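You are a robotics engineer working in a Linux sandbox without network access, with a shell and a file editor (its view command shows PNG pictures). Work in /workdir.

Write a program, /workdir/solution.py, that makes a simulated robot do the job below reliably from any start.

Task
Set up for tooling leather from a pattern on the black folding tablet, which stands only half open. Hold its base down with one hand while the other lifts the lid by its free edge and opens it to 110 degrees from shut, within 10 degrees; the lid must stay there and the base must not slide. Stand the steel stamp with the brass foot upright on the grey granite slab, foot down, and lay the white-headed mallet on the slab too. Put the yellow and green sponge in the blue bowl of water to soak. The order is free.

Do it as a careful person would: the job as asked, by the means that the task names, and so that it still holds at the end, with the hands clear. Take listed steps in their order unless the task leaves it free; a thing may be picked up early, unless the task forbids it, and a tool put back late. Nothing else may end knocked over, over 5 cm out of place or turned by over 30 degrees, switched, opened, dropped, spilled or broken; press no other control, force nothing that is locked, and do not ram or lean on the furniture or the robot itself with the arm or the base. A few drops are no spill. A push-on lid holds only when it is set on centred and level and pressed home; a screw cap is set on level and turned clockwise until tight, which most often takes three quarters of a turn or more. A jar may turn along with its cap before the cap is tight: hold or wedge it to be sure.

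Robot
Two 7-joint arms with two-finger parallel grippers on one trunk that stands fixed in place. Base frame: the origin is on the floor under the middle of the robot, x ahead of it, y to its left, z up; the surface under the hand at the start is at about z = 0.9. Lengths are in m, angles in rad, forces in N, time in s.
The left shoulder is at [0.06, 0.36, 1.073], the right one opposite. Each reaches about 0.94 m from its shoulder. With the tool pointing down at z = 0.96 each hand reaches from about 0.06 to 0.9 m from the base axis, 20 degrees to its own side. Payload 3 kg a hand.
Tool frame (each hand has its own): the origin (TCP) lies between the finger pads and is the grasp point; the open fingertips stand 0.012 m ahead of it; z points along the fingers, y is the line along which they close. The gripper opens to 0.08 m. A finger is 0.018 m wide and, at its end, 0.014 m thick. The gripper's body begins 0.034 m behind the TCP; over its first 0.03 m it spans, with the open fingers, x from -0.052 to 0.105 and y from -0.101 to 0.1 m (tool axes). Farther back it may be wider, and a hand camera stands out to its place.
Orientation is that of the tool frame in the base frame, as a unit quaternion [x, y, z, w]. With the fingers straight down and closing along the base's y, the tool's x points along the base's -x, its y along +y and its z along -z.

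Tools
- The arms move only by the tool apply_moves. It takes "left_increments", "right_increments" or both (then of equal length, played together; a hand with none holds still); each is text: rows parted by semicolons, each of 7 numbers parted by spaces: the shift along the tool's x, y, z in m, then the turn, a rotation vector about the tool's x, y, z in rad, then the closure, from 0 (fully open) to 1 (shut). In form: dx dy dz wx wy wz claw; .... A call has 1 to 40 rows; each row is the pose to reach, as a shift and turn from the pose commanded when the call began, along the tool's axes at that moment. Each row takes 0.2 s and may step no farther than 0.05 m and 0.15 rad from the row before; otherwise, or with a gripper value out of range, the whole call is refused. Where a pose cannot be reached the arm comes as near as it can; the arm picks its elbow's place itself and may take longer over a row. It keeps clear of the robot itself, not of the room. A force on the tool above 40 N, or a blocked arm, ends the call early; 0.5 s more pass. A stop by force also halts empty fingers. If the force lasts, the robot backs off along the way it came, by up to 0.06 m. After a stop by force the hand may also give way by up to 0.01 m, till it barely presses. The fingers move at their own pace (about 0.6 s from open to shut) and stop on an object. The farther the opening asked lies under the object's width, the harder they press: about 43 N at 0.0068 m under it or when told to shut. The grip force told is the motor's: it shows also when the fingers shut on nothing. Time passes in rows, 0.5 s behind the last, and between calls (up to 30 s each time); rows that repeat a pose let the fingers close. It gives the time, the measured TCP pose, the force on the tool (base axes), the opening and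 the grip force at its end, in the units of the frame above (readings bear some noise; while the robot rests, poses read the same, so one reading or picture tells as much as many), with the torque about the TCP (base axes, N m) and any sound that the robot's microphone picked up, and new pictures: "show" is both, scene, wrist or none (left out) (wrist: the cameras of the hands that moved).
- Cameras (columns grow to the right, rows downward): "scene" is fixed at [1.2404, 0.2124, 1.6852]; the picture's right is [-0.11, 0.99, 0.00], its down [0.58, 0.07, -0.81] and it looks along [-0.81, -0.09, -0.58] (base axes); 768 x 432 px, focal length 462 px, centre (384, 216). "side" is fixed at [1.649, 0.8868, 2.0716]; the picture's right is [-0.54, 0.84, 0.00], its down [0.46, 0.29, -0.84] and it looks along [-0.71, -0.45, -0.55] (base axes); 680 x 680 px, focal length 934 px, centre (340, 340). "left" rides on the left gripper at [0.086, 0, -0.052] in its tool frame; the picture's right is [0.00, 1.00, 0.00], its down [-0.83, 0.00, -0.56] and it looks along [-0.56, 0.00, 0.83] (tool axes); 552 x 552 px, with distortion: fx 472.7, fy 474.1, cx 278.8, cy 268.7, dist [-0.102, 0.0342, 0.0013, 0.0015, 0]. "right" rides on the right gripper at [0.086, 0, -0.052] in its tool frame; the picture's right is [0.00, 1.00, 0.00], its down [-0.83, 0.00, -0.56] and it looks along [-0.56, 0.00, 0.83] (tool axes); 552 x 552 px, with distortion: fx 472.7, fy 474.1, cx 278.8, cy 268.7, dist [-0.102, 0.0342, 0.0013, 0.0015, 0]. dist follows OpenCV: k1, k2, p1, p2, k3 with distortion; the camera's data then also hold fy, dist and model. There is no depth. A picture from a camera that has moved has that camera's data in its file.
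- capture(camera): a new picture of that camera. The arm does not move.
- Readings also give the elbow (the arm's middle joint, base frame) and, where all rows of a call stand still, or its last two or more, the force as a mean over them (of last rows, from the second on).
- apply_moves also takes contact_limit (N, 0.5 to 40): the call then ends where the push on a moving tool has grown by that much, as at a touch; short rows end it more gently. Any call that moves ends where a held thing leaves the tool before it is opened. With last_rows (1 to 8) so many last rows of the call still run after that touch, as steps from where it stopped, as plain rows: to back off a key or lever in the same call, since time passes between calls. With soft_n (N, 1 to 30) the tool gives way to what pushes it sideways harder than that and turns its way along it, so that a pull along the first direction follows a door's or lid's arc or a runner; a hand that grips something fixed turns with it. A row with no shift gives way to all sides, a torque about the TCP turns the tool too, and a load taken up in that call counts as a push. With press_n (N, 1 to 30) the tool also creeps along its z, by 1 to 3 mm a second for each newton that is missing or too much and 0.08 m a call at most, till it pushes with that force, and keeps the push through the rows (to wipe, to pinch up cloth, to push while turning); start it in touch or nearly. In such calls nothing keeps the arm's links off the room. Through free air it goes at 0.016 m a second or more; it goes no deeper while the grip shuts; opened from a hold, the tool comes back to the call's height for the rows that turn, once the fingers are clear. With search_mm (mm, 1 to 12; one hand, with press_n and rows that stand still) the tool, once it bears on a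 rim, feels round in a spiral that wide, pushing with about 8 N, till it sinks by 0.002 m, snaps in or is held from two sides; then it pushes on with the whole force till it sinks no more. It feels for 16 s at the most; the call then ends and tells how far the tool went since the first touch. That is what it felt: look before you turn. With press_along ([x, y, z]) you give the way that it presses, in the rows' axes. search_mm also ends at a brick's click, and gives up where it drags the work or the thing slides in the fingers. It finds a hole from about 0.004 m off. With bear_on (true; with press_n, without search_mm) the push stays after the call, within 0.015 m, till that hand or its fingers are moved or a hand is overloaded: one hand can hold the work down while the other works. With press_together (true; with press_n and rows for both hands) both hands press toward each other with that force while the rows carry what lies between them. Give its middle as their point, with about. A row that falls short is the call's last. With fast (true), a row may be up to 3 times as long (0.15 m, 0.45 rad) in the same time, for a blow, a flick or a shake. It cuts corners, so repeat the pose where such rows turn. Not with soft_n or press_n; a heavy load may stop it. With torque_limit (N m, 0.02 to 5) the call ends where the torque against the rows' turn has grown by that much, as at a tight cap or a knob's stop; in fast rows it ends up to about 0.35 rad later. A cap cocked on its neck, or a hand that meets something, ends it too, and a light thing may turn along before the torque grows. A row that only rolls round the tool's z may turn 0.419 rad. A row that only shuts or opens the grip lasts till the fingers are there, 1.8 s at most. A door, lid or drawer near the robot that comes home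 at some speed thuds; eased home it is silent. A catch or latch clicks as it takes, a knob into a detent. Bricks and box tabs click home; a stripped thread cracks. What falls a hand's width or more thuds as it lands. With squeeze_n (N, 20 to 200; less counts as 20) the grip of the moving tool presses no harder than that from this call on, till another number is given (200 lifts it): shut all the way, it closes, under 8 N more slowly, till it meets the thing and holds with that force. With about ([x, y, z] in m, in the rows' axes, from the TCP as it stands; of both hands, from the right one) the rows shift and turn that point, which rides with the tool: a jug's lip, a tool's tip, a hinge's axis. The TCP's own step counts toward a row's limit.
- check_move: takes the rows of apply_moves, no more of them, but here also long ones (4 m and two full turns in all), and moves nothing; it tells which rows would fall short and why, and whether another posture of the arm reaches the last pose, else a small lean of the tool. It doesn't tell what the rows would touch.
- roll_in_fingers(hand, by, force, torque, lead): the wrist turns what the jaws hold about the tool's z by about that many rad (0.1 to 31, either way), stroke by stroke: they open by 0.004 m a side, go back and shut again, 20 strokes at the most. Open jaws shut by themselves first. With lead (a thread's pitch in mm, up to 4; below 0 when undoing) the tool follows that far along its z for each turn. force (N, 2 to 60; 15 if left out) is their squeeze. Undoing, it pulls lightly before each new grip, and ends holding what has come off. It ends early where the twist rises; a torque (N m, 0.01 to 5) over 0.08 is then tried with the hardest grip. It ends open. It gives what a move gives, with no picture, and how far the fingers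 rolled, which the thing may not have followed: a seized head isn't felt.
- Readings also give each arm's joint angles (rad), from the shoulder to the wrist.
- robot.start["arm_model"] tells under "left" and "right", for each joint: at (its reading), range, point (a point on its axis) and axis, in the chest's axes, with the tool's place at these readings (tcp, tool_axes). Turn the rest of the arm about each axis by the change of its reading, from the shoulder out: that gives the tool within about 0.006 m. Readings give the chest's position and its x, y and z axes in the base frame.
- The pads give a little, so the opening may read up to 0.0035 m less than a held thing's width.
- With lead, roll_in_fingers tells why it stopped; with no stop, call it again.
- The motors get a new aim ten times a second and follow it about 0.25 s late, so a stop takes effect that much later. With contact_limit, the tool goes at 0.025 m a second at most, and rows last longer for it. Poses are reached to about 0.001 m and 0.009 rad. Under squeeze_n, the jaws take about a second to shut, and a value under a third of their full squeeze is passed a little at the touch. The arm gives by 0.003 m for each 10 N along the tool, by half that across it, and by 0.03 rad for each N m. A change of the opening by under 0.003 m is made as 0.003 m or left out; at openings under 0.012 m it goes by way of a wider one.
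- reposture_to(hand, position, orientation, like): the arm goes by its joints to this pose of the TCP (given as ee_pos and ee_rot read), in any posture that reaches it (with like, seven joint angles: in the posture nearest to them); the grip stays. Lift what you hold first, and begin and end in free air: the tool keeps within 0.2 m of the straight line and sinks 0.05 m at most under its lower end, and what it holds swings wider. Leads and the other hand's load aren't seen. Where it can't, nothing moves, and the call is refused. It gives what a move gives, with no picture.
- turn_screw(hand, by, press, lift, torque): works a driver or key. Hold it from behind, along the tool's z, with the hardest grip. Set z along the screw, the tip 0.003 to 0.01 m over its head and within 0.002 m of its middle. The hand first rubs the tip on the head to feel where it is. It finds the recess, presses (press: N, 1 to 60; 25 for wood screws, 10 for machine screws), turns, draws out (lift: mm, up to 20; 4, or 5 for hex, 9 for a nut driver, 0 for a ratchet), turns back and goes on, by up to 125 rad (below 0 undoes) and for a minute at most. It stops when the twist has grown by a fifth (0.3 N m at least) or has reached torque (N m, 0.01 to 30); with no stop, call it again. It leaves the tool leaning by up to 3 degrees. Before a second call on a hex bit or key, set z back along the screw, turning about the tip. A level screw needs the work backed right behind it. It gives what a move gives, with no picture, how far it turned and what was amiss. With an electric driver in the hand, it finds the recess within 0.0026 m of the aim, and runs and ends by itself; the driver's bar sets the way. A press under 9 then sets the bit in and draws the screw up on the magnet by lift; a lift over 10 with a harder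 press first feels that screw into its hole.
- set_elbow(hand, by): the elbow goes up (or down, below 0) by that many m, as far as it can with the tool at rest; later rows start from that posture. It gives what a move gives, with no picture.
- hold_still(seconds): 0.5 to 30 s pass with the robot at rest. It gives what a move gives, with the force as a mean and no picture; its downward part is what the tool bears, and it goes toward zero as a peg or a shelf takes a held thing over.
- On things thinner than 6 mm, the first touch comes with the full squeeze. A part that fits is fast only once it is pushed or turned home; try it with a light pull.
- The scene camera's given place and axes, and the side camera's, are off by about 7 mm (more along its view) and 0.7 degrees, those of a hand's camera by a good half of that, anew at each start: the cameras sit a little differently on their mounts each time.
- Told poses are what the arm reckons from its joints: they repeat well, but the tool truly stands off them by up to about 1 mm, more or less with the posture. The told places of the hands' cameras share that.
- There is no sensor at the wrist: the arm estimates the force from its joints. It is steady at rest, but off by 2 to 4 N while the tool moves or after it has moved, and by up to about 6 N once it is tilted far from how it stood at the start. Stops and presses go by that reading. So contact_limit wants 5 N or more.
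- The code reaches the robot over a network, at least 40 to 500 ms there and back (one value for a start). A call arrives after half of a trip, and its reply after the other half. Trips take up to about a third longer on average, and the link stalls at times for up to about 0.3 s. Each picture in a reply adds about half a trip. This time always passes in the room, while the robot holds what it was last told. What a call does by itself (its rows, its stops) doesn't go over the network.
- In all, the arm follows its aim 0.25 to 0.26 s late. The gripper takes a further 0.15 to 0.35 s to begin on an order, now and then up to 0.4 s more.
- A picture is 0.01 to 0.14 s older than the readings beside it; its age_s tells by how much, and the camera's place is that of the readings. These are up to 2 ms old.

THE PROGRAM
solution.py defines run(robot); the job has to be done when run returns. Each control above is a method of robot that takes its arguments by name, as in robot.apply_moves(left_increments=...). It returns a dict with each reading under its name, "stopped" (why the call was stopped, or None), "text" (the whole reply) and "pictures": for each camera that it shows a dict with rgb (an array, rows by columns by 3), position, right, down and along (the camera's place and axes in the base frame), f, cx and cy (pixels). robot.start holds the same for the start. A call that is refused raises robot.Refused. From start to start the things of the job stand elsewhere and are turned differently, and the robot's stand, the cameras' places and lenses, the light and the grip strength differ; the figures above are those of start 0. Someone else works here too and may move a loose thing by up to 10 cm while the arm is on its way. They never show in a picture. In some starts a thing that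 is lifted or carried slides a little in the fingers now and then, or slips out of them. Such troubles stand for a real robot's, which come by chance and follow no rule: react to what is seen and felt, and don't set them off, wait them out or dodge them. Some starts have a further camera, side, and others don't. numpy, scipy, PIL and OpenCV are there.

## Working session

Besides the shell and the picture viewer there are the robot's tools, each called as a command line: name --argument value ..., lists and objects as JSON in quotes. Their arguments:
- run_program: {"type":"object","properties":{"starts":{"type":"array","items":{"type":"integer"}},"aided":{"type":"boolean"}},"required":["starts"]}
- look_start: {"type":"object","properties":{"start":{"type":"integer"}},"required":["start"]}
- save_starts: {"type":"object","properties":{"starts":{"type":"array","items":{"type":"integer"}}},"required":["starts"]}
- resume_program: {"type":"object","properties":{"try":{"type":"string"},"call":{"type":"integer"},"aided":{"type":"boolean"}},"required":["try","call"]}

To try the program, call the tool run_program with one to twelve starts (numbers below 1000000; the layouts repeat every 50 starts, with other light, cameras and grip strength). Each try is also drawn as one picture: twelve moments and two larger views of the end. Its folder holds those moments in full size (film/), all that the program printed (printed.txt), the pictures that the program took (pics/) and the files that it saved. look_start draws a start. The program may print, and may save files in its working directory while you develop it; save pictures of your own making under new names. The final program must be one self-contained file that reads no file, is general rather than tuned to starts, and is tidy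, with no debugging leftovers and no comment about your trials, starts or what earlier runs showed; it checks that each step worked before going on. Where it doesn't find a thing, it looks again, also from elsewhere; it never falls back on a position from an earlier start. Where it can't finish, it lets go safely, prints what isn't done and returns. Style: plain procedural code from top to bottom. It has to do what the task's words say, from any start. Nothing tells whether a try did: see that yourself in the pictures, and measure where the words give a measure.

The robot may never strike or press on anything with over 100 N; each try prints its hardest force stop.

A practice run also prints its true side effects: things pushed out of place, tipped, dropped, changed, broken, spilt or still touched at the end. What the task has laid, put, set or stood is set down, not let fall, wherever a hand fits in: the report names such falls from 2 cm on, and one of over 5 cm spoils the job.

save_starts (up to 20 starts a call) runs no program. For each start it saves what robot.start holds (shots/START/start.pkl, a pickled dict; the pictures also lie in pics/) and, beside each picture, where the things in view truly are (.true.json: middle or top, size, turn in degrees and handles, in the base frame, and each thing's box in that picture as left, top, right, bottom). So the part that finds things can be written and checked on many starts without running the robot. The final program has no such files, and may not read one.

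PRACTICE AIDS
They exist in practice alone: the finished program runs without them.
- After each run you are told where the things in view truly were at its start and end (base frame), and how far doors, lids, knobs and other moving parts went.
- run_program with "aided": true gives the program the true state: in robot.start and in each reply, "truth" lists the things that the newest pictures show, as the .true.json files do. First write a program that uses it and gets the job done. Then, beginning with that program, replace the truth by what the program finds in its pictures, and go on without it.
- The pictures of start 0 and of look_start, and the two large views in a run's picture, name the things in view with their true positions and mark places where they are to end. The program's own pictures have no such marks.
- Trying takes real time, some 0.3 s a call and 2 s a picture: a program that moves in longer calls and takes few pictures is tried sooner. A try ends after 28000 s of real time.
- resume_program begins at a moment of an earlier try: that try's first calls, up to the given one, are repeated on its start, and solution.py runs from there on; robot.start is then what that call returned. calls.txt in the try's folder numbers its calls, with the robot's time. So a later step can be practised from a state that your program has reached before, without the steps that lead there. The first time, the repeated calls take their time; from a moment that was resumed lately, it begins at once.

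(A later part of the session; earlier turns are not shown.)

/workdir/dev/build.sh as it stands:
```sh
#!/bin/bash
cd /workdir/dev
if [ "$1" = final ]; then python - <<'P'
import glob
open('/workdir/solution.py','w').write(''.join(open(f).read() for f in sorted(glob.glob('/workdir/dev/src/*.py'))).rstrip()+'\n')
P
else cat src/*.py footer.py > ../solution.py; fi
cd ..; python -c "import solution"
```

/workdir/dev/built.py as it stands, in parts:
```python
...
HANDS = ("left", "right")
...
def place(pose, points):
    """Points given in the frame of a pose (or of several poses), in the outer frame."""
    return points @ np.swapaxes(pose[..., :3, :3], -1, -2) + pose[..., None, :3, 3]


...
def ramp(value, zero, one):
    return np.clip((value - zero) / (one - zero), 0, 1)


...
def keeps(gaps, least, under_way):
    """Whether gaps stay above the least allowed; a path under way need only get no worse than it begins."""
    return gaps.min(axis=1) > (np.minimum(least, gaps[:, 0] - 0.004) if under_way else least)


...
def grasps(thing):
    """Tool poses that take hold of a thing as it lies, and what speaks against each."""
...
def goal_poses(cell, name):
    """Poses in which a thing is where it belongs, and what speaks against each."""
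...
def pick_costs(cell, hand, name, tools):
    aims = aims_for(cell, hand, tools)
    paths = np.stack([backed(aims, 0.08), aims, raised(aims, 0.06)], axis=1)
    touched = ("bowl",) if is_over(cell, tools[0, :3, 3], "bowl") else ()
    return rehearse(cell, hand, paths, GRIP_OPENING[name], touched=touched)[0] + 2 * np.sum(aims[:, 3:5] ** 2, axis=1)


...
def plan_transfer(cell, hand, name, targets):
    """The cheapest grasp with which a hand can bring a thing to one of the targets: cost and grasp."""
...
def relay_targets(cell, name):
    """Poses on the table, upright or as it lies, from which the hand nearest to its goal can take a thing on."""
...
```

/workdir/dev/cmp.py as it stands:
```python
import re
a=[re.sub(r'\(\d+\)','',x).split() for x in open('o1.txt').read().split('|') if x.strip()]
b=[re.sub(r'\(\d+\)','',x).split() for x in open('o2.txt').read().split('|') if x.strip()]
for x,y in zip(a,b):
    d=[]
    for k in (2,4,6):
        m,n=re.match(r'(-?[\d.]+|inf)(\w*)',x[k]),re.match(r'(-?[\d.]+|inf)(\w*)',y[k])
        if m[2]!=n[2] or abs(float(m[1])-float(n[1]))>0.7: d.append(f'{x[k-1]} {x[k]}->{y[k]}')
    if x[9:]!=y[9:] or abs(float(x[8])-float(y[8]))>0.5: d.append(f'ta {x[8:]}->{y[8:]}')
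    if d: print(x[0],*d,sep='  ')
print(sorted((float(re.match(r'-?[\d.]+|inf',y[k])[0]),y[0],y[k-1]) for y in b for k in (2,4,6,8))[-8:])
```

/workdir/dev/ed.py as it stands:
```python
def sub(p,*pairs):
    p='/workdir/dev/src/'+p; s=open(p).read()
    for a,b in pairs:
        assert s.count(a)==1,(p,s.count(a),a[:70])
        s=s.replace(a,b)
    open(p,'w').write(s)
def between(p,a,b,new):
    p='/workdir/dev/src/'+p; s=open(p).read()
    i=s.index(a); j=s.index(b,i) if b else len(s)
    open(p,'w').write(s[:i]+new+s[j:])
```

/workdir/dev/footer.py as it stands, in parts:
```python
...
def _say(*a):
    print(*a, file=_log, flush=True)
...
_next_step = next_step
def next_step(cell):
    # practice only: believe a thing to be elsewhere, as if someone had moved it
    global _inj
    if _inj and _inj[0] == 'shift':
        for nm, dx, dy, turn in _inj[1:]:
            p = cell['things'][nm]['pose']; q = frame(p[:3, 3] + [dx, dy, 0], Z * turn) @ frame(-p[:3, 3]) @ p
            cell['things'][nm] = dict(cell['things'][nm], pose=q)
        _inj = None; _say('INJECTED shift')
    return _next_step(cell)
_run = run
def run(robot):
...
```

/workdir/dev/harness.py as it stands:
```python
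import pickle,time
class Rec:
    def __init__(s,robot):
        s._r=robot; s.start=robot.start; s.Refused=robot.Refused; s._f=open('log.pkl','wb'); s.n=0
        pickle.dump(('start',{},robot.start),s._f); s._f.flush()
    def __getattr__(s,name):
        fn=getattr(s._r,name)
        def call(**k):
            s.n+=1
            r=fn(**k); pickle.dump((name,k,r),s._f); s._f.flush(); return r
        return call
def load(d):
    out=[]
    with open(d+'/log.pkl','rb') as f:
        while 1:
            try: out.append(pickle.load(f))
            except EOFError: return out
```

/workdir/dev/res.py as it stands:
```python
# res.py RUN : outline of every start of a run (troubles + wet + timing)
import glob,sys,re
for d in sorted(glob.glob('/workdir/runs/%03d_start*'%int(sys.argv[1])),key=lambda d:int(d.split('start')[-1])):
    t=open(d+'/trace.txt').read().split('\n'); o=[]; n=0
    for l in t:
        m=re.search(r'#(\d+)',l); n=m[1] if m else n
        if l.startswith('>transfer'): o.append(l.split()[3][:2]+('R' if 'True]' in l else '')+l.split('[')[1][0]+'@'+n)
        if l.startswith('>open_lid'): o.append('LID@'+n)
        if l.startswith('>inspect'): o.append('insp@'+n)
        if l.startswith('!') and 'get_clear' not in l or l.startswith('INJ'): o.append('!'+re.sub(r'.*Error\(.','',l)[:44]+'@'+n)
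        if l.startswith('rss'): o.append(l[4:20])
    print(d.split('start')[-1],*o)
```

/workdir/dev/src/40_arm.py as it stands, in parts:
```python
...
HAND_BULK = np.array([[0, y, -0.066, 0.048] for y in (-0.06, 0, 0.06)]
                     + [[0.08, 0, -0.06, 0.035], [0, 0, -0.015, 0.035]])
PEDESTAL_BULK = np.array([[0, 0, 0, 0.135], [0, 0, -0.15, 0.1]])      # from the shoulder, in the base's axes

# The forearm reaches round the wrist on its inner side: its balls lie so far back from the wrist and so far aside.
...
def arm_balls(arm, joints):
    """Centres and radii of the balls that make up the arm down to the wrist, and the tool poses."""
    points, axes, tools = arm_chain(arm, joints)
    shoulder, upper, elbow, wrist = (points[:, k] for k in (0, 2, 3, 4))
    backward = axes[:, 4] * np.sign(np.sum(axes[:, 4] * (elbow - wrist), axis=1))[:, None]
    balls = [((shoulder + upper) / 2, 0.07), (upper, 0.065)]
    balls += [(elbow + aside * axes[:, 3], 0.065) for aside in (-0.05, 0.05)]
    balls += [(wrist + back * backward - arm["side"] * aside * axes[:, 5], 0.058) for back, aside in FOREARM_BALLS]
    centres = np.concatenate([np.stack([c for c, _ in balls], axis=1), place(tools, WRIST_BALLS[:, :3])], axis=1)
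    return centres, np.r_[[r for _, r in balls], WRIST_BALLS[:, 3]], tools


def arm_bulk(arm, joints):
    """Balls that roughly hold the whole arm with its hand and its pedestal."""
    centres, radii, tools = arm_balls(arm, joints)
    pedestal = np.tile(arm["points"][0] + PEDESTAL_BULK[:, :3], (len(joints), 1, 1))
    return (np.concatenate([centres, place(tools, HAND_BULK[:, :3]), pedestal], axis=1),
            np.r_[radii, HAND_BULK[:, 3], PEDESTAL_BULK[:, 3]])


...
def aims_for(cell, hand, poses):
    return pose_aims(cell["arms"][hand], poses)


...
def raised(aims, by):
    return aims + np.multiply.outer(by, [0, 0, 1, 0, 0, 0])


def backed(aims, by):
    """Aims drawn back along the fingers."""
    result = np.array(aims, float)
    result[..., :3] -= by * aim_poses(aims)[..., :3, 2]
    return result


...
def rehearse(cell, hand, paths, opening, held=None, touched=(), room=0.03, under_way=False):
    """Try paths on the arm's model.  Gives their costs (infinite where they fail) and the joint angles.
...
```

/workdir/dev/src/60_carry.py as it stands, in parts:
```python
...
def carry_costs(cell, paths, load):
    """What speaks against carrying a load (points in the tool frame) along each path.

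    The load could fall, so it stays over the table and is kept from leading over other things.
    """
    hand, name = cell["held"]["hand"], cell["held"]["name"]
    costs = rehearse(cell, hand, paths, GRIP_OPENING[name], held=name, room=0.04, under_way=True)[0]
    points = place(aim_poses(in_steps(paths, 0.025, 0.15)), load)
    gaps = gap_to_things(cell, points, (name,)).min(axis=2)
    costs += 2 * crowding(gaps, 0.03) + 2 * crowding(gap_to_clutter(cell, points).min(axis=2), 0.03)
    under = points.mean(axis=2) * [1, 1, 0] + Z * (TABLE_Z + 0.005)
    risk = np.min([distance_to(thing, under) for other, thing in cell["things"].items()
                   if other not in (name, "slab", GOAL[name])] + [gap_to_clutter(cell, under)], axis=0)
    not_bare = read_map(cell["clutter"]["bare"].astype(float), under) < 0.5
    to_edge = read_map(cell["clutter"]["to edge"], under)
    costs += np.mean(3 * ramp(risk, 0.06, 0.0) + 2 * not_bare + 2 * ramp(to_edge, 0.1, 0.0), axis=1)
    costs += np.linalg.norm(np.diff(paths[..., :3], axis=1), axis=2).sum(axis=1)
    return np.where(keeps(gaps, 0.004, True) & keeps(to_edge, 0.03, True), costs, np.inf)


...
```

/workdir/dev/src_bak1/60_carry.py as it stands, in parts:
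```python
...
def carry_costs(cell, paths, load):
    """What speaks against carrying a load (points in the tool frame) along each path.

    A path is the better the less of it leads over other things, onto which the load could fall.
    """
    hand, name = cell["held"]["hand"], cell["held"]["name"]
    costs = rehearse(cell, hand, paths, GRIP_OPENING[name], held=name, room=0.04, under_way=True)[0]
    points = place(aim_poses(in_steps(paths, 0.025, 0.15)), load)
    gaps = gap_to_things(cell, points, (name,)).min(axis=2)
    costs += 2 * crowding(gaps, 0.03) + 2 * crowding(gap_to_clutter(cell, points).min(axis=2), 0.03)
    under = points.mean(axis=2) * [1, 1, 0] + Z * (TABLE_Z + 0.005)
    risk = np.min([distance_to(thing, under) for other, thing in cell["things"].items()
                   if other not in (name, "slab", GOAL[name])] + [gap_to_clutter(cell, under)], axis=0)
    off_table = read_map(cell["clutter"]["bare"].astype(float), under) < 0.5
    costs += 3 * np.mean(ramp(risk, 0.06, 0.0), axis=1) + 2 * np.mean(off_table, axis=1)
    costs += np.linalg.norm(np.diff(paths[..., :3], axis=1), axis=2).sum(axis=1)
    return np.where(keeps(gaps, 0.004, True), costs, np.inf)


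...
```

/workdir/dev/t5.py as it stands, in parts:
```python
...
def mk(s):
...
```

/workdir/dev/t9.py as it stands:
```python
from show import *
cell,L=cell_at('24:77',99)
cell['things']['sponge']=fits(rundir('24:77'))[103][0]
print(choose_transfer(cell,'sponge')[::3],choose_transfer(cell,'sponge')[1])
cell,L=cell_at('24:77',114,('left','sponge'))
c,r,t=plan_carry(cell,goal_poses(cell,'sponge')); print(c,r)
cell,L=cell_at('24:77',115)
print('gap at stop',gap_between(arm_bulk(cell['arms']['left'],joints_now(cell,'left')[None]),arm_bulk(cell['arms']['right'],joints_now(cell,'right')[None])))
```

```bash
cd /workdir/dev; python - <<'P'
from ed import *
sub('40_arm.py',('''    pedestal = np.tile(arm["points"][0] + PEDESTAL_BULK[:, :3], (len(joints), 1, 1))
    return (np.concatenate([centres, place(tools, HAND_BULK[:, :3]), pedestal], axis=1),
            np.r_[radii, HAND_BULK[:, 3], PEDESTAL_BULK[:, 3]])
''','''    pedestal = np.tile(arm["points"][0] - 0.11 * Z, (len(joints), 1, 1))
    return (np.concatenate([centres, place(tools, HAND_BULK[:, :3]), pedestal], axis=1),
            np.r_[radii, HAND_BULK[:, 3], 0.075])
'''),('''PEDESTAL_BULK = np.array([[0, 0, 0, 0.135], [0, 0, -0.15, 0.1]])      # from the shoulder, in the base's axes
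''',''),('''    balls = [((shoulder + upper) / 2, 0.07), (upper, 0.065)]
''','''    balls = [(shoulder + aside * axes[:, 1], 0.07) for aside in (-0.06, 0.06)]
    balls += [((shoulder + upper) / 2, 0.07), (upper, 0.065)]
'''))
P
python t9.py; python - <<'P'
from t5 import *
cell=mk(5)
tg=relay_targets(cell,'sponge')
for h in HANDS:
    tools,c=grasps(cell['things']['sponge']); pc=pick_costs(cell,h,'sponge',tools); print(h,np.sort(pc)[:4], plan_transfer(cell,h,'sponge',tg)[0],plan_transfer(cell,h,'sponge',goal_poses(cell,'sponge'))[0])
aims=aims_for(cell,'right',tools); paths=np.stack([backed(aims, 0.08), aims, raised(aims, 0.06)], axis=1)
c,tr=rehearse(cell,'right',paths,0.08); arm=cell['arms']['right']
sl=np.minimum(tr-arm['range'][:,0],arm['range'][:,1]-tr).min(1); print(arm['range'].T); 
for k in range(1,len(tools),3): print(np.degrees(aims[k,3:]).round(),sl[k].round(2))
P
grep -h ">transfer" ../runs/*_start5/trace.txt | cut -c1-120
```

```text
(np.float64(3.797166817871657), False) right
inf None
gap at stop [0.0026]
left [1.799  1.8073 3.5905    inf] 5.0500043347395795 5.496839214276904
right [inf inf inf inf] inf inf
[[-2.8623 -1.7279 -2.8623  0.1047 -2.8623 -0.576  -3.6477]
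 [ 2.8623  1.7279  2.8623  3.0369  2.8623  3.1241  2.0769]]
[24.  2. 94.] [ 2.39  0.58  1.87 -0.07  2.4   1.46  2.14]
[16.  1. 94.] [ 2.39  0.58  2.   -0.09  2.35  1.45  2.24]
[ 8.  1. 94.] [ 2.39  0.6   2.13 -0.1   2.3   1.45  2.34]
[ 0. -0. 94.] [ 2.37  0.64  2.26 -0.1   2.26  1.46  2.44]
[-8. -1. 94.] [ 2.33  0.7   2.38 -0.09  2.22  1.48  2.52]
[-16.  -1.  94.] [ 2.3   0.77  2.51 -0.08  2.19  1.51  2.6 ]
[-24.  -2.  94.] [ 2.28  0.84  2.63 -0.06  2.17  1.55  2.67]
[-24.  -2. -86.] [ 2.67  0.72  2.16 -0.1   2.74  1.39  0.37]
[-16.  -1. -86.] [ 2.71  0.7   2.32 -0.11  2.7   1.37  0.47]
[ -8.  -1. -86.] [ 2.72  0.7   2.45 -0.12  2.64  1.37  0.58]
[  0.  -0. -86.] [ 2.71  0.71  2.59 -0.12  2.58  1.37  0.7 ]
[  8.   1. -86.] [ 2.68  0.75  2.72 -0.11  2.52  1.39  0.78]
[ 16.   1. -86.] [ 2.66  0.81  2.83 -0.1   2.47  1.42  0.87]
[ 24.   2. -86.] [ 2.64  0.86  2.73 -0.07  2.41  1.46  0.96]
>transfer #34 t=69.2  mallet [right,P[0.0429, -0.0, 0.002][0.0, 177.0, -0.0],False]
>transfer #60 t=122.0  stamp [left,P[0.0, 0.0, 0.078][178.9, 20.2, 0.0],False]
>transfer #87 t=181.4  sponge [left,P[0.0, 0.0, 0.013][-0.8, 171.6, -12.0],False]
>transfer #110 t=237.4  sponge [left,P[-0.0, 0.0, 0.013][-0.8, 171.6, -12.0],False]
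>transfer #133 t=293.2  sponge [left,P[0.0, 0.0, 0.013][-0.8, 171.6, -12.0],False]
>transfer #178 t=417.5  sponge [left,P[0.0, 0.0, 0.013][-172.0, -0.0, 0.0],False]
>transfer #34 t=65.3  mallet [right,P[0.0429, 0.0, 0.002][0.0, 177.0, -0.0],False]
>transfer #66 t=127.1  stamp [left,P[0.0, 0.0, 0.073][178.8, 21.1, 0.0],False]
>transfer #99 t=195.8  sponge [left,P[0.0, -0.0, 0.013][-0.8, 171.6, -12.0],False]
```

```bash
cd /workdir/dev; python - <<'P'
from ed import *
sub('60_carry.py',('''    The load could fall, so it stays over the table and is kept from leading over other things.
''','''    The load could fall, so a path is the better the less of it leads over other things or the table's edge.
'''),('''    costs += np.mean(3 * ramp(risk, 0.06, 0.0) + 2 * not_bare + 2 * ramp(to_edge, 0.1, 0.0), axis=1)
''','''    costs += np.mean(3 * ramp(risk, 0.06, 0.0) + 2 * not_bare + 2 * ramp(to_edge, 0.1, 0.0), axis=1)
    costs += np.where(keeps(to_edge, 0.03, True), 0, 20)
'''),('''np.where(keeps(gaps, 0.004, True) & keeps(to_edge, 0.03, True), costs, np.inf)''','''np.where(keeps(gaps, 0.004, True), costs, np.inf)'''))
P
python -c "import lib"; (OMP_NUM_THREADS=1 python t5.py 0 25 x > o2a.txt 2>&1 &) ; OMP_NUM_THREADS=1 python t5.py 25 50 x > o2b.txt 2>&1; sleep 45; cat o2a.txt o2b.txt > o2.txt; wc o2.txt; python cmp.py
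```

```text
   0  550 2387 o2.txt
0  sp 4.1l->5.9rR
5  sp 3.8l->5.5l
8  sp 3.7r->4.4rR
22  sp 2.2r->4.1r
26  sp 3.3r->5.3rR
27  sp 3.3l->3.8r
41  sp 2.8r->4.9r
43  ta ['3.1', 'r']->['3.7', 'l']
[(5.1, '21', 'sp'), (5.1, '7', 'sp'), (5.3, '26', 'sp'), (5.5, '5', 'sp'), (5.9, '0', 'sp'), (8.2, '44', 'sp'), (9.8, '15', 'ma'), (11.8, '21', 'ma')]
```

```bash
cd /workdir/dev; python - <<'P'
s=open('footer.py').read()
s=s.replace("    return _next_step(cell)\n","""    if _inj and _inj[0] == 'blind':
        global gap_between
        _inj = None; _say('INJECTED blindness')
        gap_between = lambda one, other: np.full(len(one[0]), 0.2)
        cell['clutter']['to edge'] = cell['clutter']['to edge'] * 0 + 1
    return _next_step(cell)
""")
open('footer.py','w').write(s)
P
echo '{"77":["blind"]}' > inject.json; ./build.sh
```

```text
(no output)
```

run_program --starts '[77,127,100,105,122,126,91,93]' --aided true

```text
start 77: the program ran to its end; ended at 579 s after 273 calls; force stops 0; side effects: none; picture: runs/025_start77/film.png
truly, at the start (base frame, m): keyboard tablet middle [0.4, -0.15, 0.913], turned -90.0 degrees; tablet lid middle [0.359, -0.15, 1.02], turned to 59.8 degrees (shut 0.0, open 126.0); rosette stamp middle [0.405, 0.027, 0.949], turned -160.0 degrees; granite tooling slab top [0.655, 0.225, 0.94], turned -90.0 degrees; tooling mallet middle [0.69, -0.222, 0.919], turned 73.0 degrees; casing sponge middle [0.312, -0.37, 0.916]; casing bowl middle [0.395, 0.324, 0.929], turned -89.0 degrees; control key middle [0.46, -0.238, 0.913], slid to -0.0 (shut 0.0, open 0.002); function key middle [0.46, -0.255, 0.913], slid to -0.0 (shut 0.0, open 0.002); alt key middle [0.46, -0.221, 0.913], slid to -0.0 (shut 0.0, open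 0.002); command key middle [0.46, -0.202, 0.913], slid to -0.0 (shut 0.0, open 0.002); shift key middle [0.442, -0.247, 0.913], slid to -0.0 (shut 0.0, open 0.002); z key middle [0.442, -0.221, 0.913], slid to -0.0 (shut 0.0, open 0.002); x key middle [0.442, -0.204, 0.913], slid to -0.0 (shut 0.0, open 0.002); c key middle [0.442, -0.186, 0.913], slid to -0.0 (shut 0.0, open 0.002); a key middle [0.424, -0.229, 0.913], slid to -0.0 (shut 0.0, open 0.002)
truly, at the end (base frame, m): keyboard tablet middle [0.4, -0.151, 0.913], turned -90.0 degrees; tablet lid middle [0.262, -0.15, 1.029], turned to 110.1 degrees (shut 0.0, open 126.0); rosette stamp middle [0.719, 0.224, 0.989], turned -163.0 degrees; granite tooling slab top [0.655, 0.225, 0.94], turned -90.0 degrees; tooling mallet middle [0.594, 0.219, 0.959], turned 80.0 degrees; casing sponge middle [0.395, 0.323, 0.941]; casing bowl middle [0.395, 0.324, 0.929], turned -89.0 degrees
truly, parts that move: tablet lid turns from 0 (shut) to 126 (open) degrees: 59.8 at the start, 59.3 to 110.1 on the way, 110.1 at the end; control key slides from 0 (shut) to 2 (open) mm: -0 at the start, -0 to -0 on the way, -0 at the end; function key slides from 0 (shut) to 2 (open) mm: -0 at the start, -0 to -0 on the way, -0 at the end; alt key slides from 0 (shut) to 2 (open) mm: -0 at the start, -0 to -0 on the way, -0 at the end; command key slides from 0 (shut) to 2 (open) mm: -0 at the start, -0 to -0 on the way, -0 at the end; shift key slides from 0 (shut) to 2 (open) mm: -0 at the start, -0 to -0 on the way, -0 at the end; z key slides from 0 (shut) to 2 (open) mm: -0 at the start, -0 to -0 on the way, -0 at the end; x key slides from 0 (shut) to 2 (open) mm: -0 at the start, -0 to -0 on the way, -0 at the end
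the sponge could not be carried: it fell short
the left hand did not arrive: it fell short
the right hand did not arrive: it fell short

start 127: the program ran to its end; ended at 374 s after 193 calls; force stops 0; side effects: none; picture: runs/025_start127/film.png
truly, at the start (base frame, m): keyboard tablet middle [0.4, -0.15, 0.913], turned -90.0 degrees; tablet lid middle [0.359, -0.15, 1.02], turned to 59.8 degrees (shut 0.0, open 126.0); rosette stamp middle [0.405, 0.027, 0.949], turned -160.0 degrees; granite tooling slab top [0.655, 0.225, 0.94], turned -90.0 degrees; tooling mallet middle [0.69, -0.222, 0.919], turned 73.0 degrees; casing sponge middle [0.312, -0.37, 0.916]; casing bowl middle [0.395, 0.324, 0.929], turned -89.0 degrees; control key middle [0.46, -0.238, 0.913], slid to -0.0 (shut 0.0, open 0.002); alt key middle [0.46, -0.221, 0.913], slid to -0.0 (shut 0.0, open 0.002); function key middle [0.46, -0.255, 0.913], slid to -0.0 (shut 0.0, open 0.002); command key middle [0.46, -0.202, 0.913], slid to -0.0 (shut 0.0, open 0.002); z key middle [0.442, -0.221, 0.913], slid to -0.0 (shut 0.0, open 0.002); shift key middle [0.442, -0.247, 0.913], slid to -0.0 (shut 0.0, open 0.002); x key middle [0.442, -0.204, 0.913], slid to -0.0 (shut 0.0, open 0.002); c key middle [0.442, -0.186, 0.913], slid to -0.0 (shut 0.0, open 0.002); space key middle [0.46, -0.149, 0.913], slid to -0.0 (shut 0.0, open 0.002)
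truly, at the end (base frame, m): keyboard tablet middle [0.401, -0.149, 0.913], turned -90.0 degrees; tablet lid middle [0.263, -0.149, 1.029], turned to 110.3 degrees (shut 0.0, open 126.0); rosette stamp middle [0.717, 0.222, 0.989], turned -165.0 degrees; granite tooling slab top [0.655, 0.225, 0.94], turned -90.0 degrees; tooling mallet middle [0.595, 0.221, 0.959], turned 81.0 degrees; casing sponge middle [0.395, 0.323, 0.942]; casing bowl middle [0.395, 0.324, 0.929], turned -89.0 degrees
truly, parts that move: tablet lid turns from 0 (shut) to 126 (open) degrees: 59.8 at the start, 59.7 to 110.3 on the way, 110.3 at the end; control key slides from 0 (shut) to 2 (open) mm: -0 at the start, -0 to -0 on the way, -0 at the end; alt key slides from 0 (shut) to 2 (open) mm: -0 at the start, -0 to -0 on the way, -0 at the end; function key slides from 0 (shut) to 2 (open) mm: -0 at the start, -0 to -0 on the way, -0 at the end; command key slides from 0 (shut) to 2 (open) mm: -0 at the start, -0 to -0 on the way, -0 at the end; z key slides from 0 (shut) to 2 (open) mm: -0 at the start, -0 to -0 on the way, -0 at the end; shift key slides from 0 (shut) to 2 (open) mm: -0 at the start, -0 to -0 on the way, -0 at the end; x key slides from 0 (shut) to 2 (open) mm: -0 at the start, -0 to -0 on the way, -0 at the end

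start 100: the program ran to its end; ended at 470 s after 221 calls; force stops 0; side effects: none; picture: runs/025_start100/film.png
truly, at the start (base frame, m): keyboard tablet middle [0.4, -0.1, 0.913], turned -90.0 degrees; tablet lid middle [0.359, -0.1, 1.02], turned to 59.8 degrees (shut 0.0, open 126.0); rosette stamp middle [0.498, 0.124, 0.949], turned -2.0 degrees; granite tooling slab top [0.655, 0.275, 0.94], turned -90.0 degrees; tooling mallet middle [0.617, -0.171, 0.919], turned -67.0 degrees; casing sponge middle [0.298, -0.46, 0.916]; casing bowl middle [0.513, 0.534, 0.929], turned -172.0 degrees; crystal stopper middle [0.782, -0.572, 1.107], turned -47.0 degrees; shift key middle [0.442, -0.197, 0.913], slid to -0.0 (shut 0.0, open 0.002); alt key middle [0.46, -0.171, 0.913], slid to -0.0 (shut 0.0, open 0.002); caps key middle [0.424, -0.201, 0.913], slid to -0.0 (shut 0.0, open 0.002); command key middle [0.46, -0.152, 0.913], slid to -0.0 (shut 0.0, open 0.002); tab key middle [0.406, -0.204, 0.913], slid to -0.0 (shut 0.0, open 0.002); c key middle [0.442, -0.136, 0.913], slid to -0.0 (shut 0.0, open 0.002)
truly, at the end (base frame, m): keyboard tablet middle [0.401, -0.1, 0.913], turned -90.0 degrees; tablet lid middle [0.262, -0.1, 1.029], turned to 110.4 degrees (shut 0.0, open 126.0); rosette stamp middle [0.717, 0.324, 0.989], turned 5.0 degrees; granite tooling slab top [0.655, 0.275, 0.94], turned -90.0 degrees; tooling mallet middle [0.596, 0.278, 0.959], turned -80.0 degrees; casing sponge middle [0.513, 0.535, 0.943]; casing bowl middle [0.513, 0.534, 0.929], turned -172.0 degrees; crystal stopper middle [0.782, -0.572, 1.107], turned -47.0 degrees
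truly, parts that move: tablet lid turns from 0 (shut) to 126 (open) degrees: 59.8 at the start, 59.2 to 110.4 on the way, 110.4 at the end; shift key slides from 0 (shut) to 2 (open) mm: -0 at the start, -0 to -0 on the way, -0 at the end; alt key slides from 0 (shut) to 2 (open) mm: -0 at the start, -0 to -0 on the way, -0 at the end; caps key slides from 0 (shut) to 2 (open) mm: -0 at the start, -0 to -0 on the way, -0 at the end; command key slides from 0 (shut) to 2 (open) mm: -0 at the start, -0 to -0 on the way, -0 at the end; tab key slides from 0 (shut) to 2 (open) mm: -0 at the start, -0 to -0 on the way, -0 at the end; c key slides from 0 (shut) to 2 (open) mm: -0 at the start, -0 to -0 on the way, -0 at the end; space key slides from 0 (shut) to 2 (open) mm: -0 at the start, -0 to -0 on the way, -0 at the end

start 105: the program ran to its end; ended at 427 s after 192 calls; force stops 0; side effects: none; picture: runs/025_start105/film.png
truly, at the start (base frame, m): keyboard tablet middle [0.35, -0.1, 0.913], turned -90.0 degrees; tablet lid middle [0.309, -0.1, 1.02], turned to 59.8 degrees (shut 0.0, open 126.0); rosette stamp middle [0.474, 0.077, 0.949], turned -76.0 degrees; granite tooling slab top [0.605, 0.275, 0.94], turned -90.0 degrees; tooling mallet middle [0.57, -0.141, 0.919], turned -73.0 degrees; casing sponge middle [0.307, -0.347, 0.916]; casing bowl middle [0.361, 0.141, 0.929], turned 96.0 degrees; glass cleaner trigger middle [0.874, 0.305, 1.08], turned to -0.0 degrees (shut 0.0, open 20.0); lid middle [0.925, 0.195, 1.139], turned -80.0 degrees; granite tooling slab middle [0.605, 0.275, 0.92], turned -90.0 degrees; felt buffing block middle [0.575, 0.065, 0.916], turned -15.0 degrees; crystal stopper middle [0.732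, -0.572, 1.107], turned -47.0 degrees
truly, at the end (base frame, m): keyboard tablet middle [0.351, -0.1, 0.913], turned -90.0 degrees; tablet lid middle [0.212, -0.1, 1.029], turned to 110.4 degrees (shut 0.0, open 126.0); rosette stamp middle [0.536, 0.272, 0.989], turned -80.0 degrees; granite tooling slab top [0.605, 0.275, 0.94], turned -90.0 degrees; tooling mallet middle [0.662, 0.275, 0.959], turned -99.0 degrees; casing sponge middle [0.361, 0.141, 0.94]; casing bowl middle [0.361, 0.141, 0.929], turned 96.0 degrees; crystal stopper middle [0.732, -0.572, 1.107], turned -47.0 degrees
truly, parts that move: tablet lid turns from 0 (shut) to 126 (open) degrees: 59.8 at the start, 59.6 to 110.4 on the way, 110.4 at the end; glass cleaner trigger turns from 0 (shut) to 20 (open) degrees: -0 at the start, -0 to -0 on the way, -0 at the end; space key slides from 0 (shut) to 2 (open) mm: -0 at the start, -0 to -0 on the way, -0 at the end; command key slides from 0 (shut) to 2 (open) mm: -0 at the start, -0 to -0 on the way, -0 at the end; alt key slides from 0 (shut) to 2 (open) mm: -0 at the start, -0 to -0 on the way, -0 at the end; control key slides from 0 (shut) to 2 (open) mm: -0 at the start, -0 to -0 on the way, -0 at the end; option key slides from 0 (shut) to 2 (open) mm: -0 at the start, -0 to -0 on the way, -0 at the end; v key slides from 0 (shut) to 2 (open) mm: -0 at the start, -0 to -0 on the way, -0 at the end

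start 122: the program ran to its end; ended at 471 s after 232 calls; force stops 0; side effects: none; picture: runs/025_start122/film.png
truly, at the start (base frame, m): keyboard tablet middle [0.322, -0.089, 0.913], turned -1.0 degrees; tablet lid middle [0.321, -0.13, 1.02], turned to 59.8 degrees (shut 0.0, open 126.0); rosette stamp middle [0.37, 0.119, 0.949], turned -113.0 degrees; granite tooling slab top [0.605, 0.275, 0.94], turned -90.0 degrees; tooling mallet middle [0.616, -0.2, 0.919], turned 0.0 degrees; casing sponge middle [0.39, -0.459, 0.916]; casing bowl middle [0.298, 0.416, 0.929], turned -68.0 degrees; escape key middle [0.426, -0.12, 0.913], slid to -0.0 (shut 0.0, open 0.002); one key middle [0.427, -0.104, 0.913], slid to -0.0 (shut 0.0, open 0.002); dim key middle [0.409, -0.12, 0.913], slid to -0.0 (shut 0.0, open 0.002); tab key middle [0.426, -0.086, 0.913], slid to -0.0 (shut 0.0, open 0.002); two key middle [0.41, -0.104, 0.913], slid to -0.0 (shut 0.0, open 0.002); bright key middle [0.391, -0.12, 0.913], slid to -0.0 (shut 0.0, open 0.002); q key middle [0.407, -0.085, 0.913], slid to -0.0 (shut 0.0, open 0.002); caps key middle [0.423, -0.068, 0.913], slid to -0.0 (shut 0.0, open 0.002); three key middle [0.392, -0.103, 0.913], slid to -0.0 (shut 0.0, open 0.002)
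truly, at the end (base frame, m): keyboard tablet middle [0.322, -0.09, 0.913], turned -1.0 degrees; tablet lid middle [0.318, -0.228, 1.029], turned to 110.2 degrees (shut 0.0, open 126.0); rosette stamp middle [0.67, 0.274, 0.989], turned -84.0 degrees; granite tooling slab top [0.605, 0.275, 0.94], turned -90.0 degrees; tooling mallet middle [0.547, 0.27, 0.959], turned -71.0 degrees; casing sponge middle [0.298, 0.416, 0.942]; casing bowl middle [0.298, 0.416, 0.929], turned -68.0 degrees; crystal stopper middle [0.732, -0.572, 1.107], turned -47.0 degrees
truly, parts that move: tablet lid turns from 0 (shut) to 126 (open) degrees: 59.8 at the start, 59.4 to 110.2 on the way, 110.2 at the end; escape key slides from 0 (shut) to 2 (open) mm: -0 at the start, -0 to -0 on the way, -0 at the end; one key slides from 0 (shut) to 2 (open) mm: -0 at the start, -0 to -0 on the way, -0 at the end; dim key slides from 0 (shut) to 2 (open) mm: -0 at the start, -0 to -0 on the way, -0 at the end; tab key slides from 0 (shut) to 2 (open) mm: -0 at the start, -0 to -0 on the way, -0 at the end; two key slides from 0 (shut) to 2 (open) mm: -0 at the start, -0 to -0 on the way, -0 at the end; bright key slides from 0 (shut) to 2 (open) mm: -0 at the start, -0 to -0 on the way, -0 at the end; q key slides from 0 (shut) to 2 (open) mm: -0 at the start, -0 to -0 on the way, -0 at the end

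start 126: the program ran to its end; ended at 526 s after 257 calls; force stops 0; side effects: none; picture: runs/025_start126/film.png
truly, at the start (base frame, m): keyboard tablet middle [0.392, -0.102, 0.913], turned 21.0 degrees; tablet lid middle [0.406, -0.14, 1.02], turned to 59.8 degrees (shut 0.0, open 126.0); rosette stamp middle [0.391, 0.159, 0.949], turned -119.0 degrees; granite tooling slab top [0.655, 0.225, 0.94], turned -90.0 degrees; tooling mallet middle [0.67, -0.198, 0.919], turned 68.0 degrees; casing sponge middle [0.394, -0.598, 0.916]; casing bowl middle [0.345, 0.384, 0.929], turned -30.0 degrees; bright key middle [0.468, -0.104, 0.913], slid to -0.0 (shut 0.0, open 0.002); dim key middle [0.484, -0.098, 0.913], slid to -0.0 (shut 0.0, open 0.002); five key middle [0.43, -0.101, 0.913], slid to -0.0 (shut 0.0, open 0.002); four key middle [0.447, -0.095, 0.913], slid to -0.0 (shut 0.0, open 0.002); three key middle [0.463, -0.089, 0.913], slid to -0.0 (shut 0.0, open 0.002); escape key middle [0.5, -0.092, 0.913], slid to -0.0 (shut 0.0, open 0.002); two key middle [0.479, -0.083, 0.913], slid to -0.0 (shut 0.0, open 0.002); r key middle [0.421, -0.085, 0.913], slid to -0.0 (shut 0.0, open 0.002); t key middle [0.405, -0.091, 0.913], slid to -0.0 (shut 0.0, open 0.002)
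truly, at the end (base frame, m): keyboard tablet middle [0.392, -0.103, 0.913], turned 21.0 degrees; tablet lid middle [0.44, -0.232, 1.029], turned to 110.0 degrees (shut 0.0, open 126.0); rosette stamp middle [0.588, 0.124, 0.989], turned -108.0 degrees; granite tooling slab top [0.655, 0.225, 0.94], turned -90.0 degrees; tooling mallet middle [0.713, 0.218, 0.959], turned 100.0 degrees; casing sponge middle [0.344, 0.384, 0.942]; casing bowl middle [0.345, 0.384, 0.929], turned -30.0 degrees
truly, parts that move: tablet lid turns from 0 (shut) to 126 (open) degrees: 59.8 at the start, 59.4 to 110 on the way, 110 at the end; bright key slides from 0 (shut) to 2 (open) mm: -0 at the start, -0 to -0 on the way, -0 at the end; dim key slides from 0 (shut) to 2 (open) mm: -0 at the start, -0 to -0 on the way, -0 at the end; five key slides from 0 (shut) to 2 (open) mm: -0 at the start, -0 to -0 on the way, -0 at the end; four key slides from 0 (shut) to 2 (open) mm: -0 at the start, -0 to -0 on the way, -0 at the end; three key slides from 0 (shut) to 2 (open) mm: -0 at the start, -0 to -0 on the way, -0 at the end; escape key slides from 0 (shut) to 2 (open) mm: -0 at the start, -0 to -0 on the way, -0 at the end; two key slides from 0 (shut) to 2 (open) mm: -0 at the start, -0 to -0 on the way, -0 at the end

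start 91: the program ran to its end; ended at 400 s after 204 calls; force stops 0; side effects: none; picture: runs/025_start91/film.png
truly, at the start (base frame, m): keyboard tablet middle [0.444, -0.174, 0.913], turned 97.0 degrees; tablet lid middle [0.485, -0.169, 1.02], turned to 59.8 degrees (shut 0.0, open 126.0); rosette stamp middle [0.456, 0.134, 0.949], turned 57.0 degrees; granite tooling slab top [0.705, 0.225, 0.94], turned -90.0 degrees; tooling mallet middle [0.664, -0.24, 0.919], turned -78.0 degrees; casing sponge middle [0.376, -0.412, 0.916]; casing bowl middle [0.472, 0.345, 0.929], turned -139.0 degrees; mute key middle [0.479, -0.222, 0.913], slid to -0.0 (shut 0.0, open 0.002); next key middle [0.477, -0.205, 0.913], slid to -0.0 (shut 0.0, open 0.002); quiet key middle [0.481, -0.24, 0.913], slid to -0.0 (shut 0.0, open 0.002); zero key middle [0.462, -0.222, 0.913], slid to -0.0 (shut 0.0, open 0.002); minus key middle [0.464, -0.239, 0.913], slid to -0.0 (shut 0.0, open 0.002); nine key middle [0.46, -0.205, 0.913], slid to -0.0 (shut 0.0, open 0.002); play key middle [0.475, -0.188, 0.913], slid to -0.0 (shut 0.0, open 0.002); loud key middle [0.483, -0.257, 0.913], slid to -0.0 (shut 0.0, open 0.002); equals key middle [0.466, -0.256, 0.913], slid to -0.0 (shut 0.0, open 0.002)
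truly, at the end (base frame, m): keyboard tablet middle [0.445, -0.174, 0.913], turned 97.0 degrees; tablet lid middle [0.581, -0.157, 1.029], turned to 109.8 degrees (shut 0.0, open 126.0); rosette stamp middle [0.771, 0.222, 0.989], turned 98.0 degrees; granite tooling slab top [0.705, 0.225, 0.94], turned -90.0 degrees; tooling mallet middle [0.646, 0.225, 0.959], turned -80.0 degrees; casing sponge middle [0.472, 0.346, 0.94]; casing bowl middle [0.472, 0.345, 0.929], turned -139.0 degrees
truly, parts that move: tablet lid turns from 0 (shut) to 126 (open) degrees: 59.8 at the start, 59.7 to 109.8 on the way, 109.8 at the end; mute key slides from 0 (shut) to 2 (open) mm: -0 at the start, -0 to -0 on the way, -0 at the end; next key slides from 0 (shut) to 2 (open) mm: -0 at the start, -0 to -0 on the way, -0 at the end; quiet key slides from 0 (shut) to 2 (open) mm: -0 at the start, -0 to -0 on the way, -0 at the end; zero key slides from 0 (shut) to 2 (open) mm: -0 at the start, -0 to -0 on the way, -0 at the end; minus key slides from 0 (shut) to 2 (open) mm: -0 at the start, -0 to -0 on the way, -0 at the end; nine key slides from 0 (shut) to 2 (open) mm: -0 at the start, -0 to -0 on the way, -0 at the end; play key slides from 0 (shut) to 2 (open) mm: -0 at the start, -0 to -0 on the way, -0 at the end

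start 93: the program ran to its end; ended at 449 s after 227 calls; force stops 0; side effects: none; picture: runs/025_start93/film.png
truly, at the start (base frame, m): keyboard tablet middle [0.327, -0.134, 0.913], turned 169.0 degrees; tablet lid middle [0.335, -0.094, 1.02], turned to 59.8 degrees (shut 0.0, open 126.0); rosette stamp middle [0.35, 0.28, 0.949], turned -80.0 degrees; granite tooling slab top [0.605, 0.325, 0.94], turned -90.0 degrees; tooling mallet middle [0.632, -0.161, 0.919], turned 107.0 degrees; casing sponge middle [0.277, -0.555, 0.916]; casing bowl middle [0.33, 0.541, 0.929], turned 55.0 degrees; glass cleaner trigger middle [0.874, 0.355, 1.08], turned to -0.0 degrees (shut 0.0, open 20.0); granite tooling slab middle [0.605, 0.325, 0.92], turned -90.0 degrees; lid middle [0.925, 0.245, 1.139], turned -80.0 degrees; felt buffing block middle [0.575, 0.115, 0.916], turned -15.0 degrees
truly, at the end (base frame, m): keyboard tablet middle [0.327, -0.134, 0.913], turned 169.0 degrees; tablet lid middle [0.354, 0.002, 1.029], turned to 110.3 degrees (shut 0.0, open 126.0); rosette stamp middle [0.541, 0.224, 0.989], turned -100.0 degrees; granite tooling slab top [0.605, 0.325, 0.94], turned -90.0 degrees; tooling mallet middle [0.663, 0.322, 0.959], turned 100.0 degrees; casing sponge middle [0.329, 0.541, 0.943]; casing bowl middle [0.33, 0.541, 0.929], turned 55.0 degrees; crystal stopper middle [0.732, -0.522, 1.107], turned -47.0 degrees; cut glass tumbler middle [0.628, -0.624, 0.958], turned -69.0 degrees
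truly, parts that move: tablet lid turns from 0 (shut) to 126 (open) degrees: 59.8 at the start, 59.5 to 110.3 on the way, 110.3 at the end; glass cleaner trigger turns from 0 (shut) to 20 (open) degrees: -0 at the start, -0 to -0 on the way, -0 at the end; lock key slides from 0 (shut) to 2 (open) mm: -0 at the start, -0 to -0 on the way, -0 at the end; delete key slides from 0 (shut) to 2 (open) mm: -0 at the start, -0 to -0 on the way, -0 at the end; close bracket key slides from 0 (shut) to 2 (open) mm: -0 at the start, -0 to -0 on the way, -0 at the end; loud key slides from 0 (shut) to 2 (open) mm: -0 at the start, -0 to -0 on the way, -0 at the end; equals key slides from 0 (shut) to 2 (open) mm: -0 at the start, -0 to -0 on the way, -0 at the end; enter key slides from 0 (shut) to 2 (open) mm: -0 at the start, -0 to -0 on the way, -0 at the end
```

```bash
cd /workdir/dev; echo '{}' > inject.json; python res.py 25
```

```text
77 !INJECTED blindness@33 mar@34 stl@66 spl@99 !the sponge could not be carried: it fell sho@114 spr@141 LID@175 !the left hand did not arrive: it fell short'@176 LID@192 !the right hand did not arrive: it fell short@194 LID@210 insp@239 MB 473 cpu 51.11
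91 mar@34 stl@67 spr@101 LID@142 insp@170 MB 473 cpu 37.02
93 mal@34 str@66 spRr@99 spl@131 LID@164 insp@193 MB 474 cpu 36.40
100 mar@34 stl@66 spRr@98 spl@131 LID@162 insp@188 MB 465 cpu 41.82
105 mal@34 stl@66 spl@98 LID@134 insp@159 MB 473 cpu 31.79
122 mar@34 stl@67 spRr@101 spl@136 LID@168 insp@198 MB 465 cpu 41.90
126 maRr@34 mal@66 str@96 spRr@128 spl@163 LID@195 insp@223 MB 474 cpu 55.27
127 mar@34 stl@66 spr@100 LID@134 insp@159 MB 473 cpu 39.77
```

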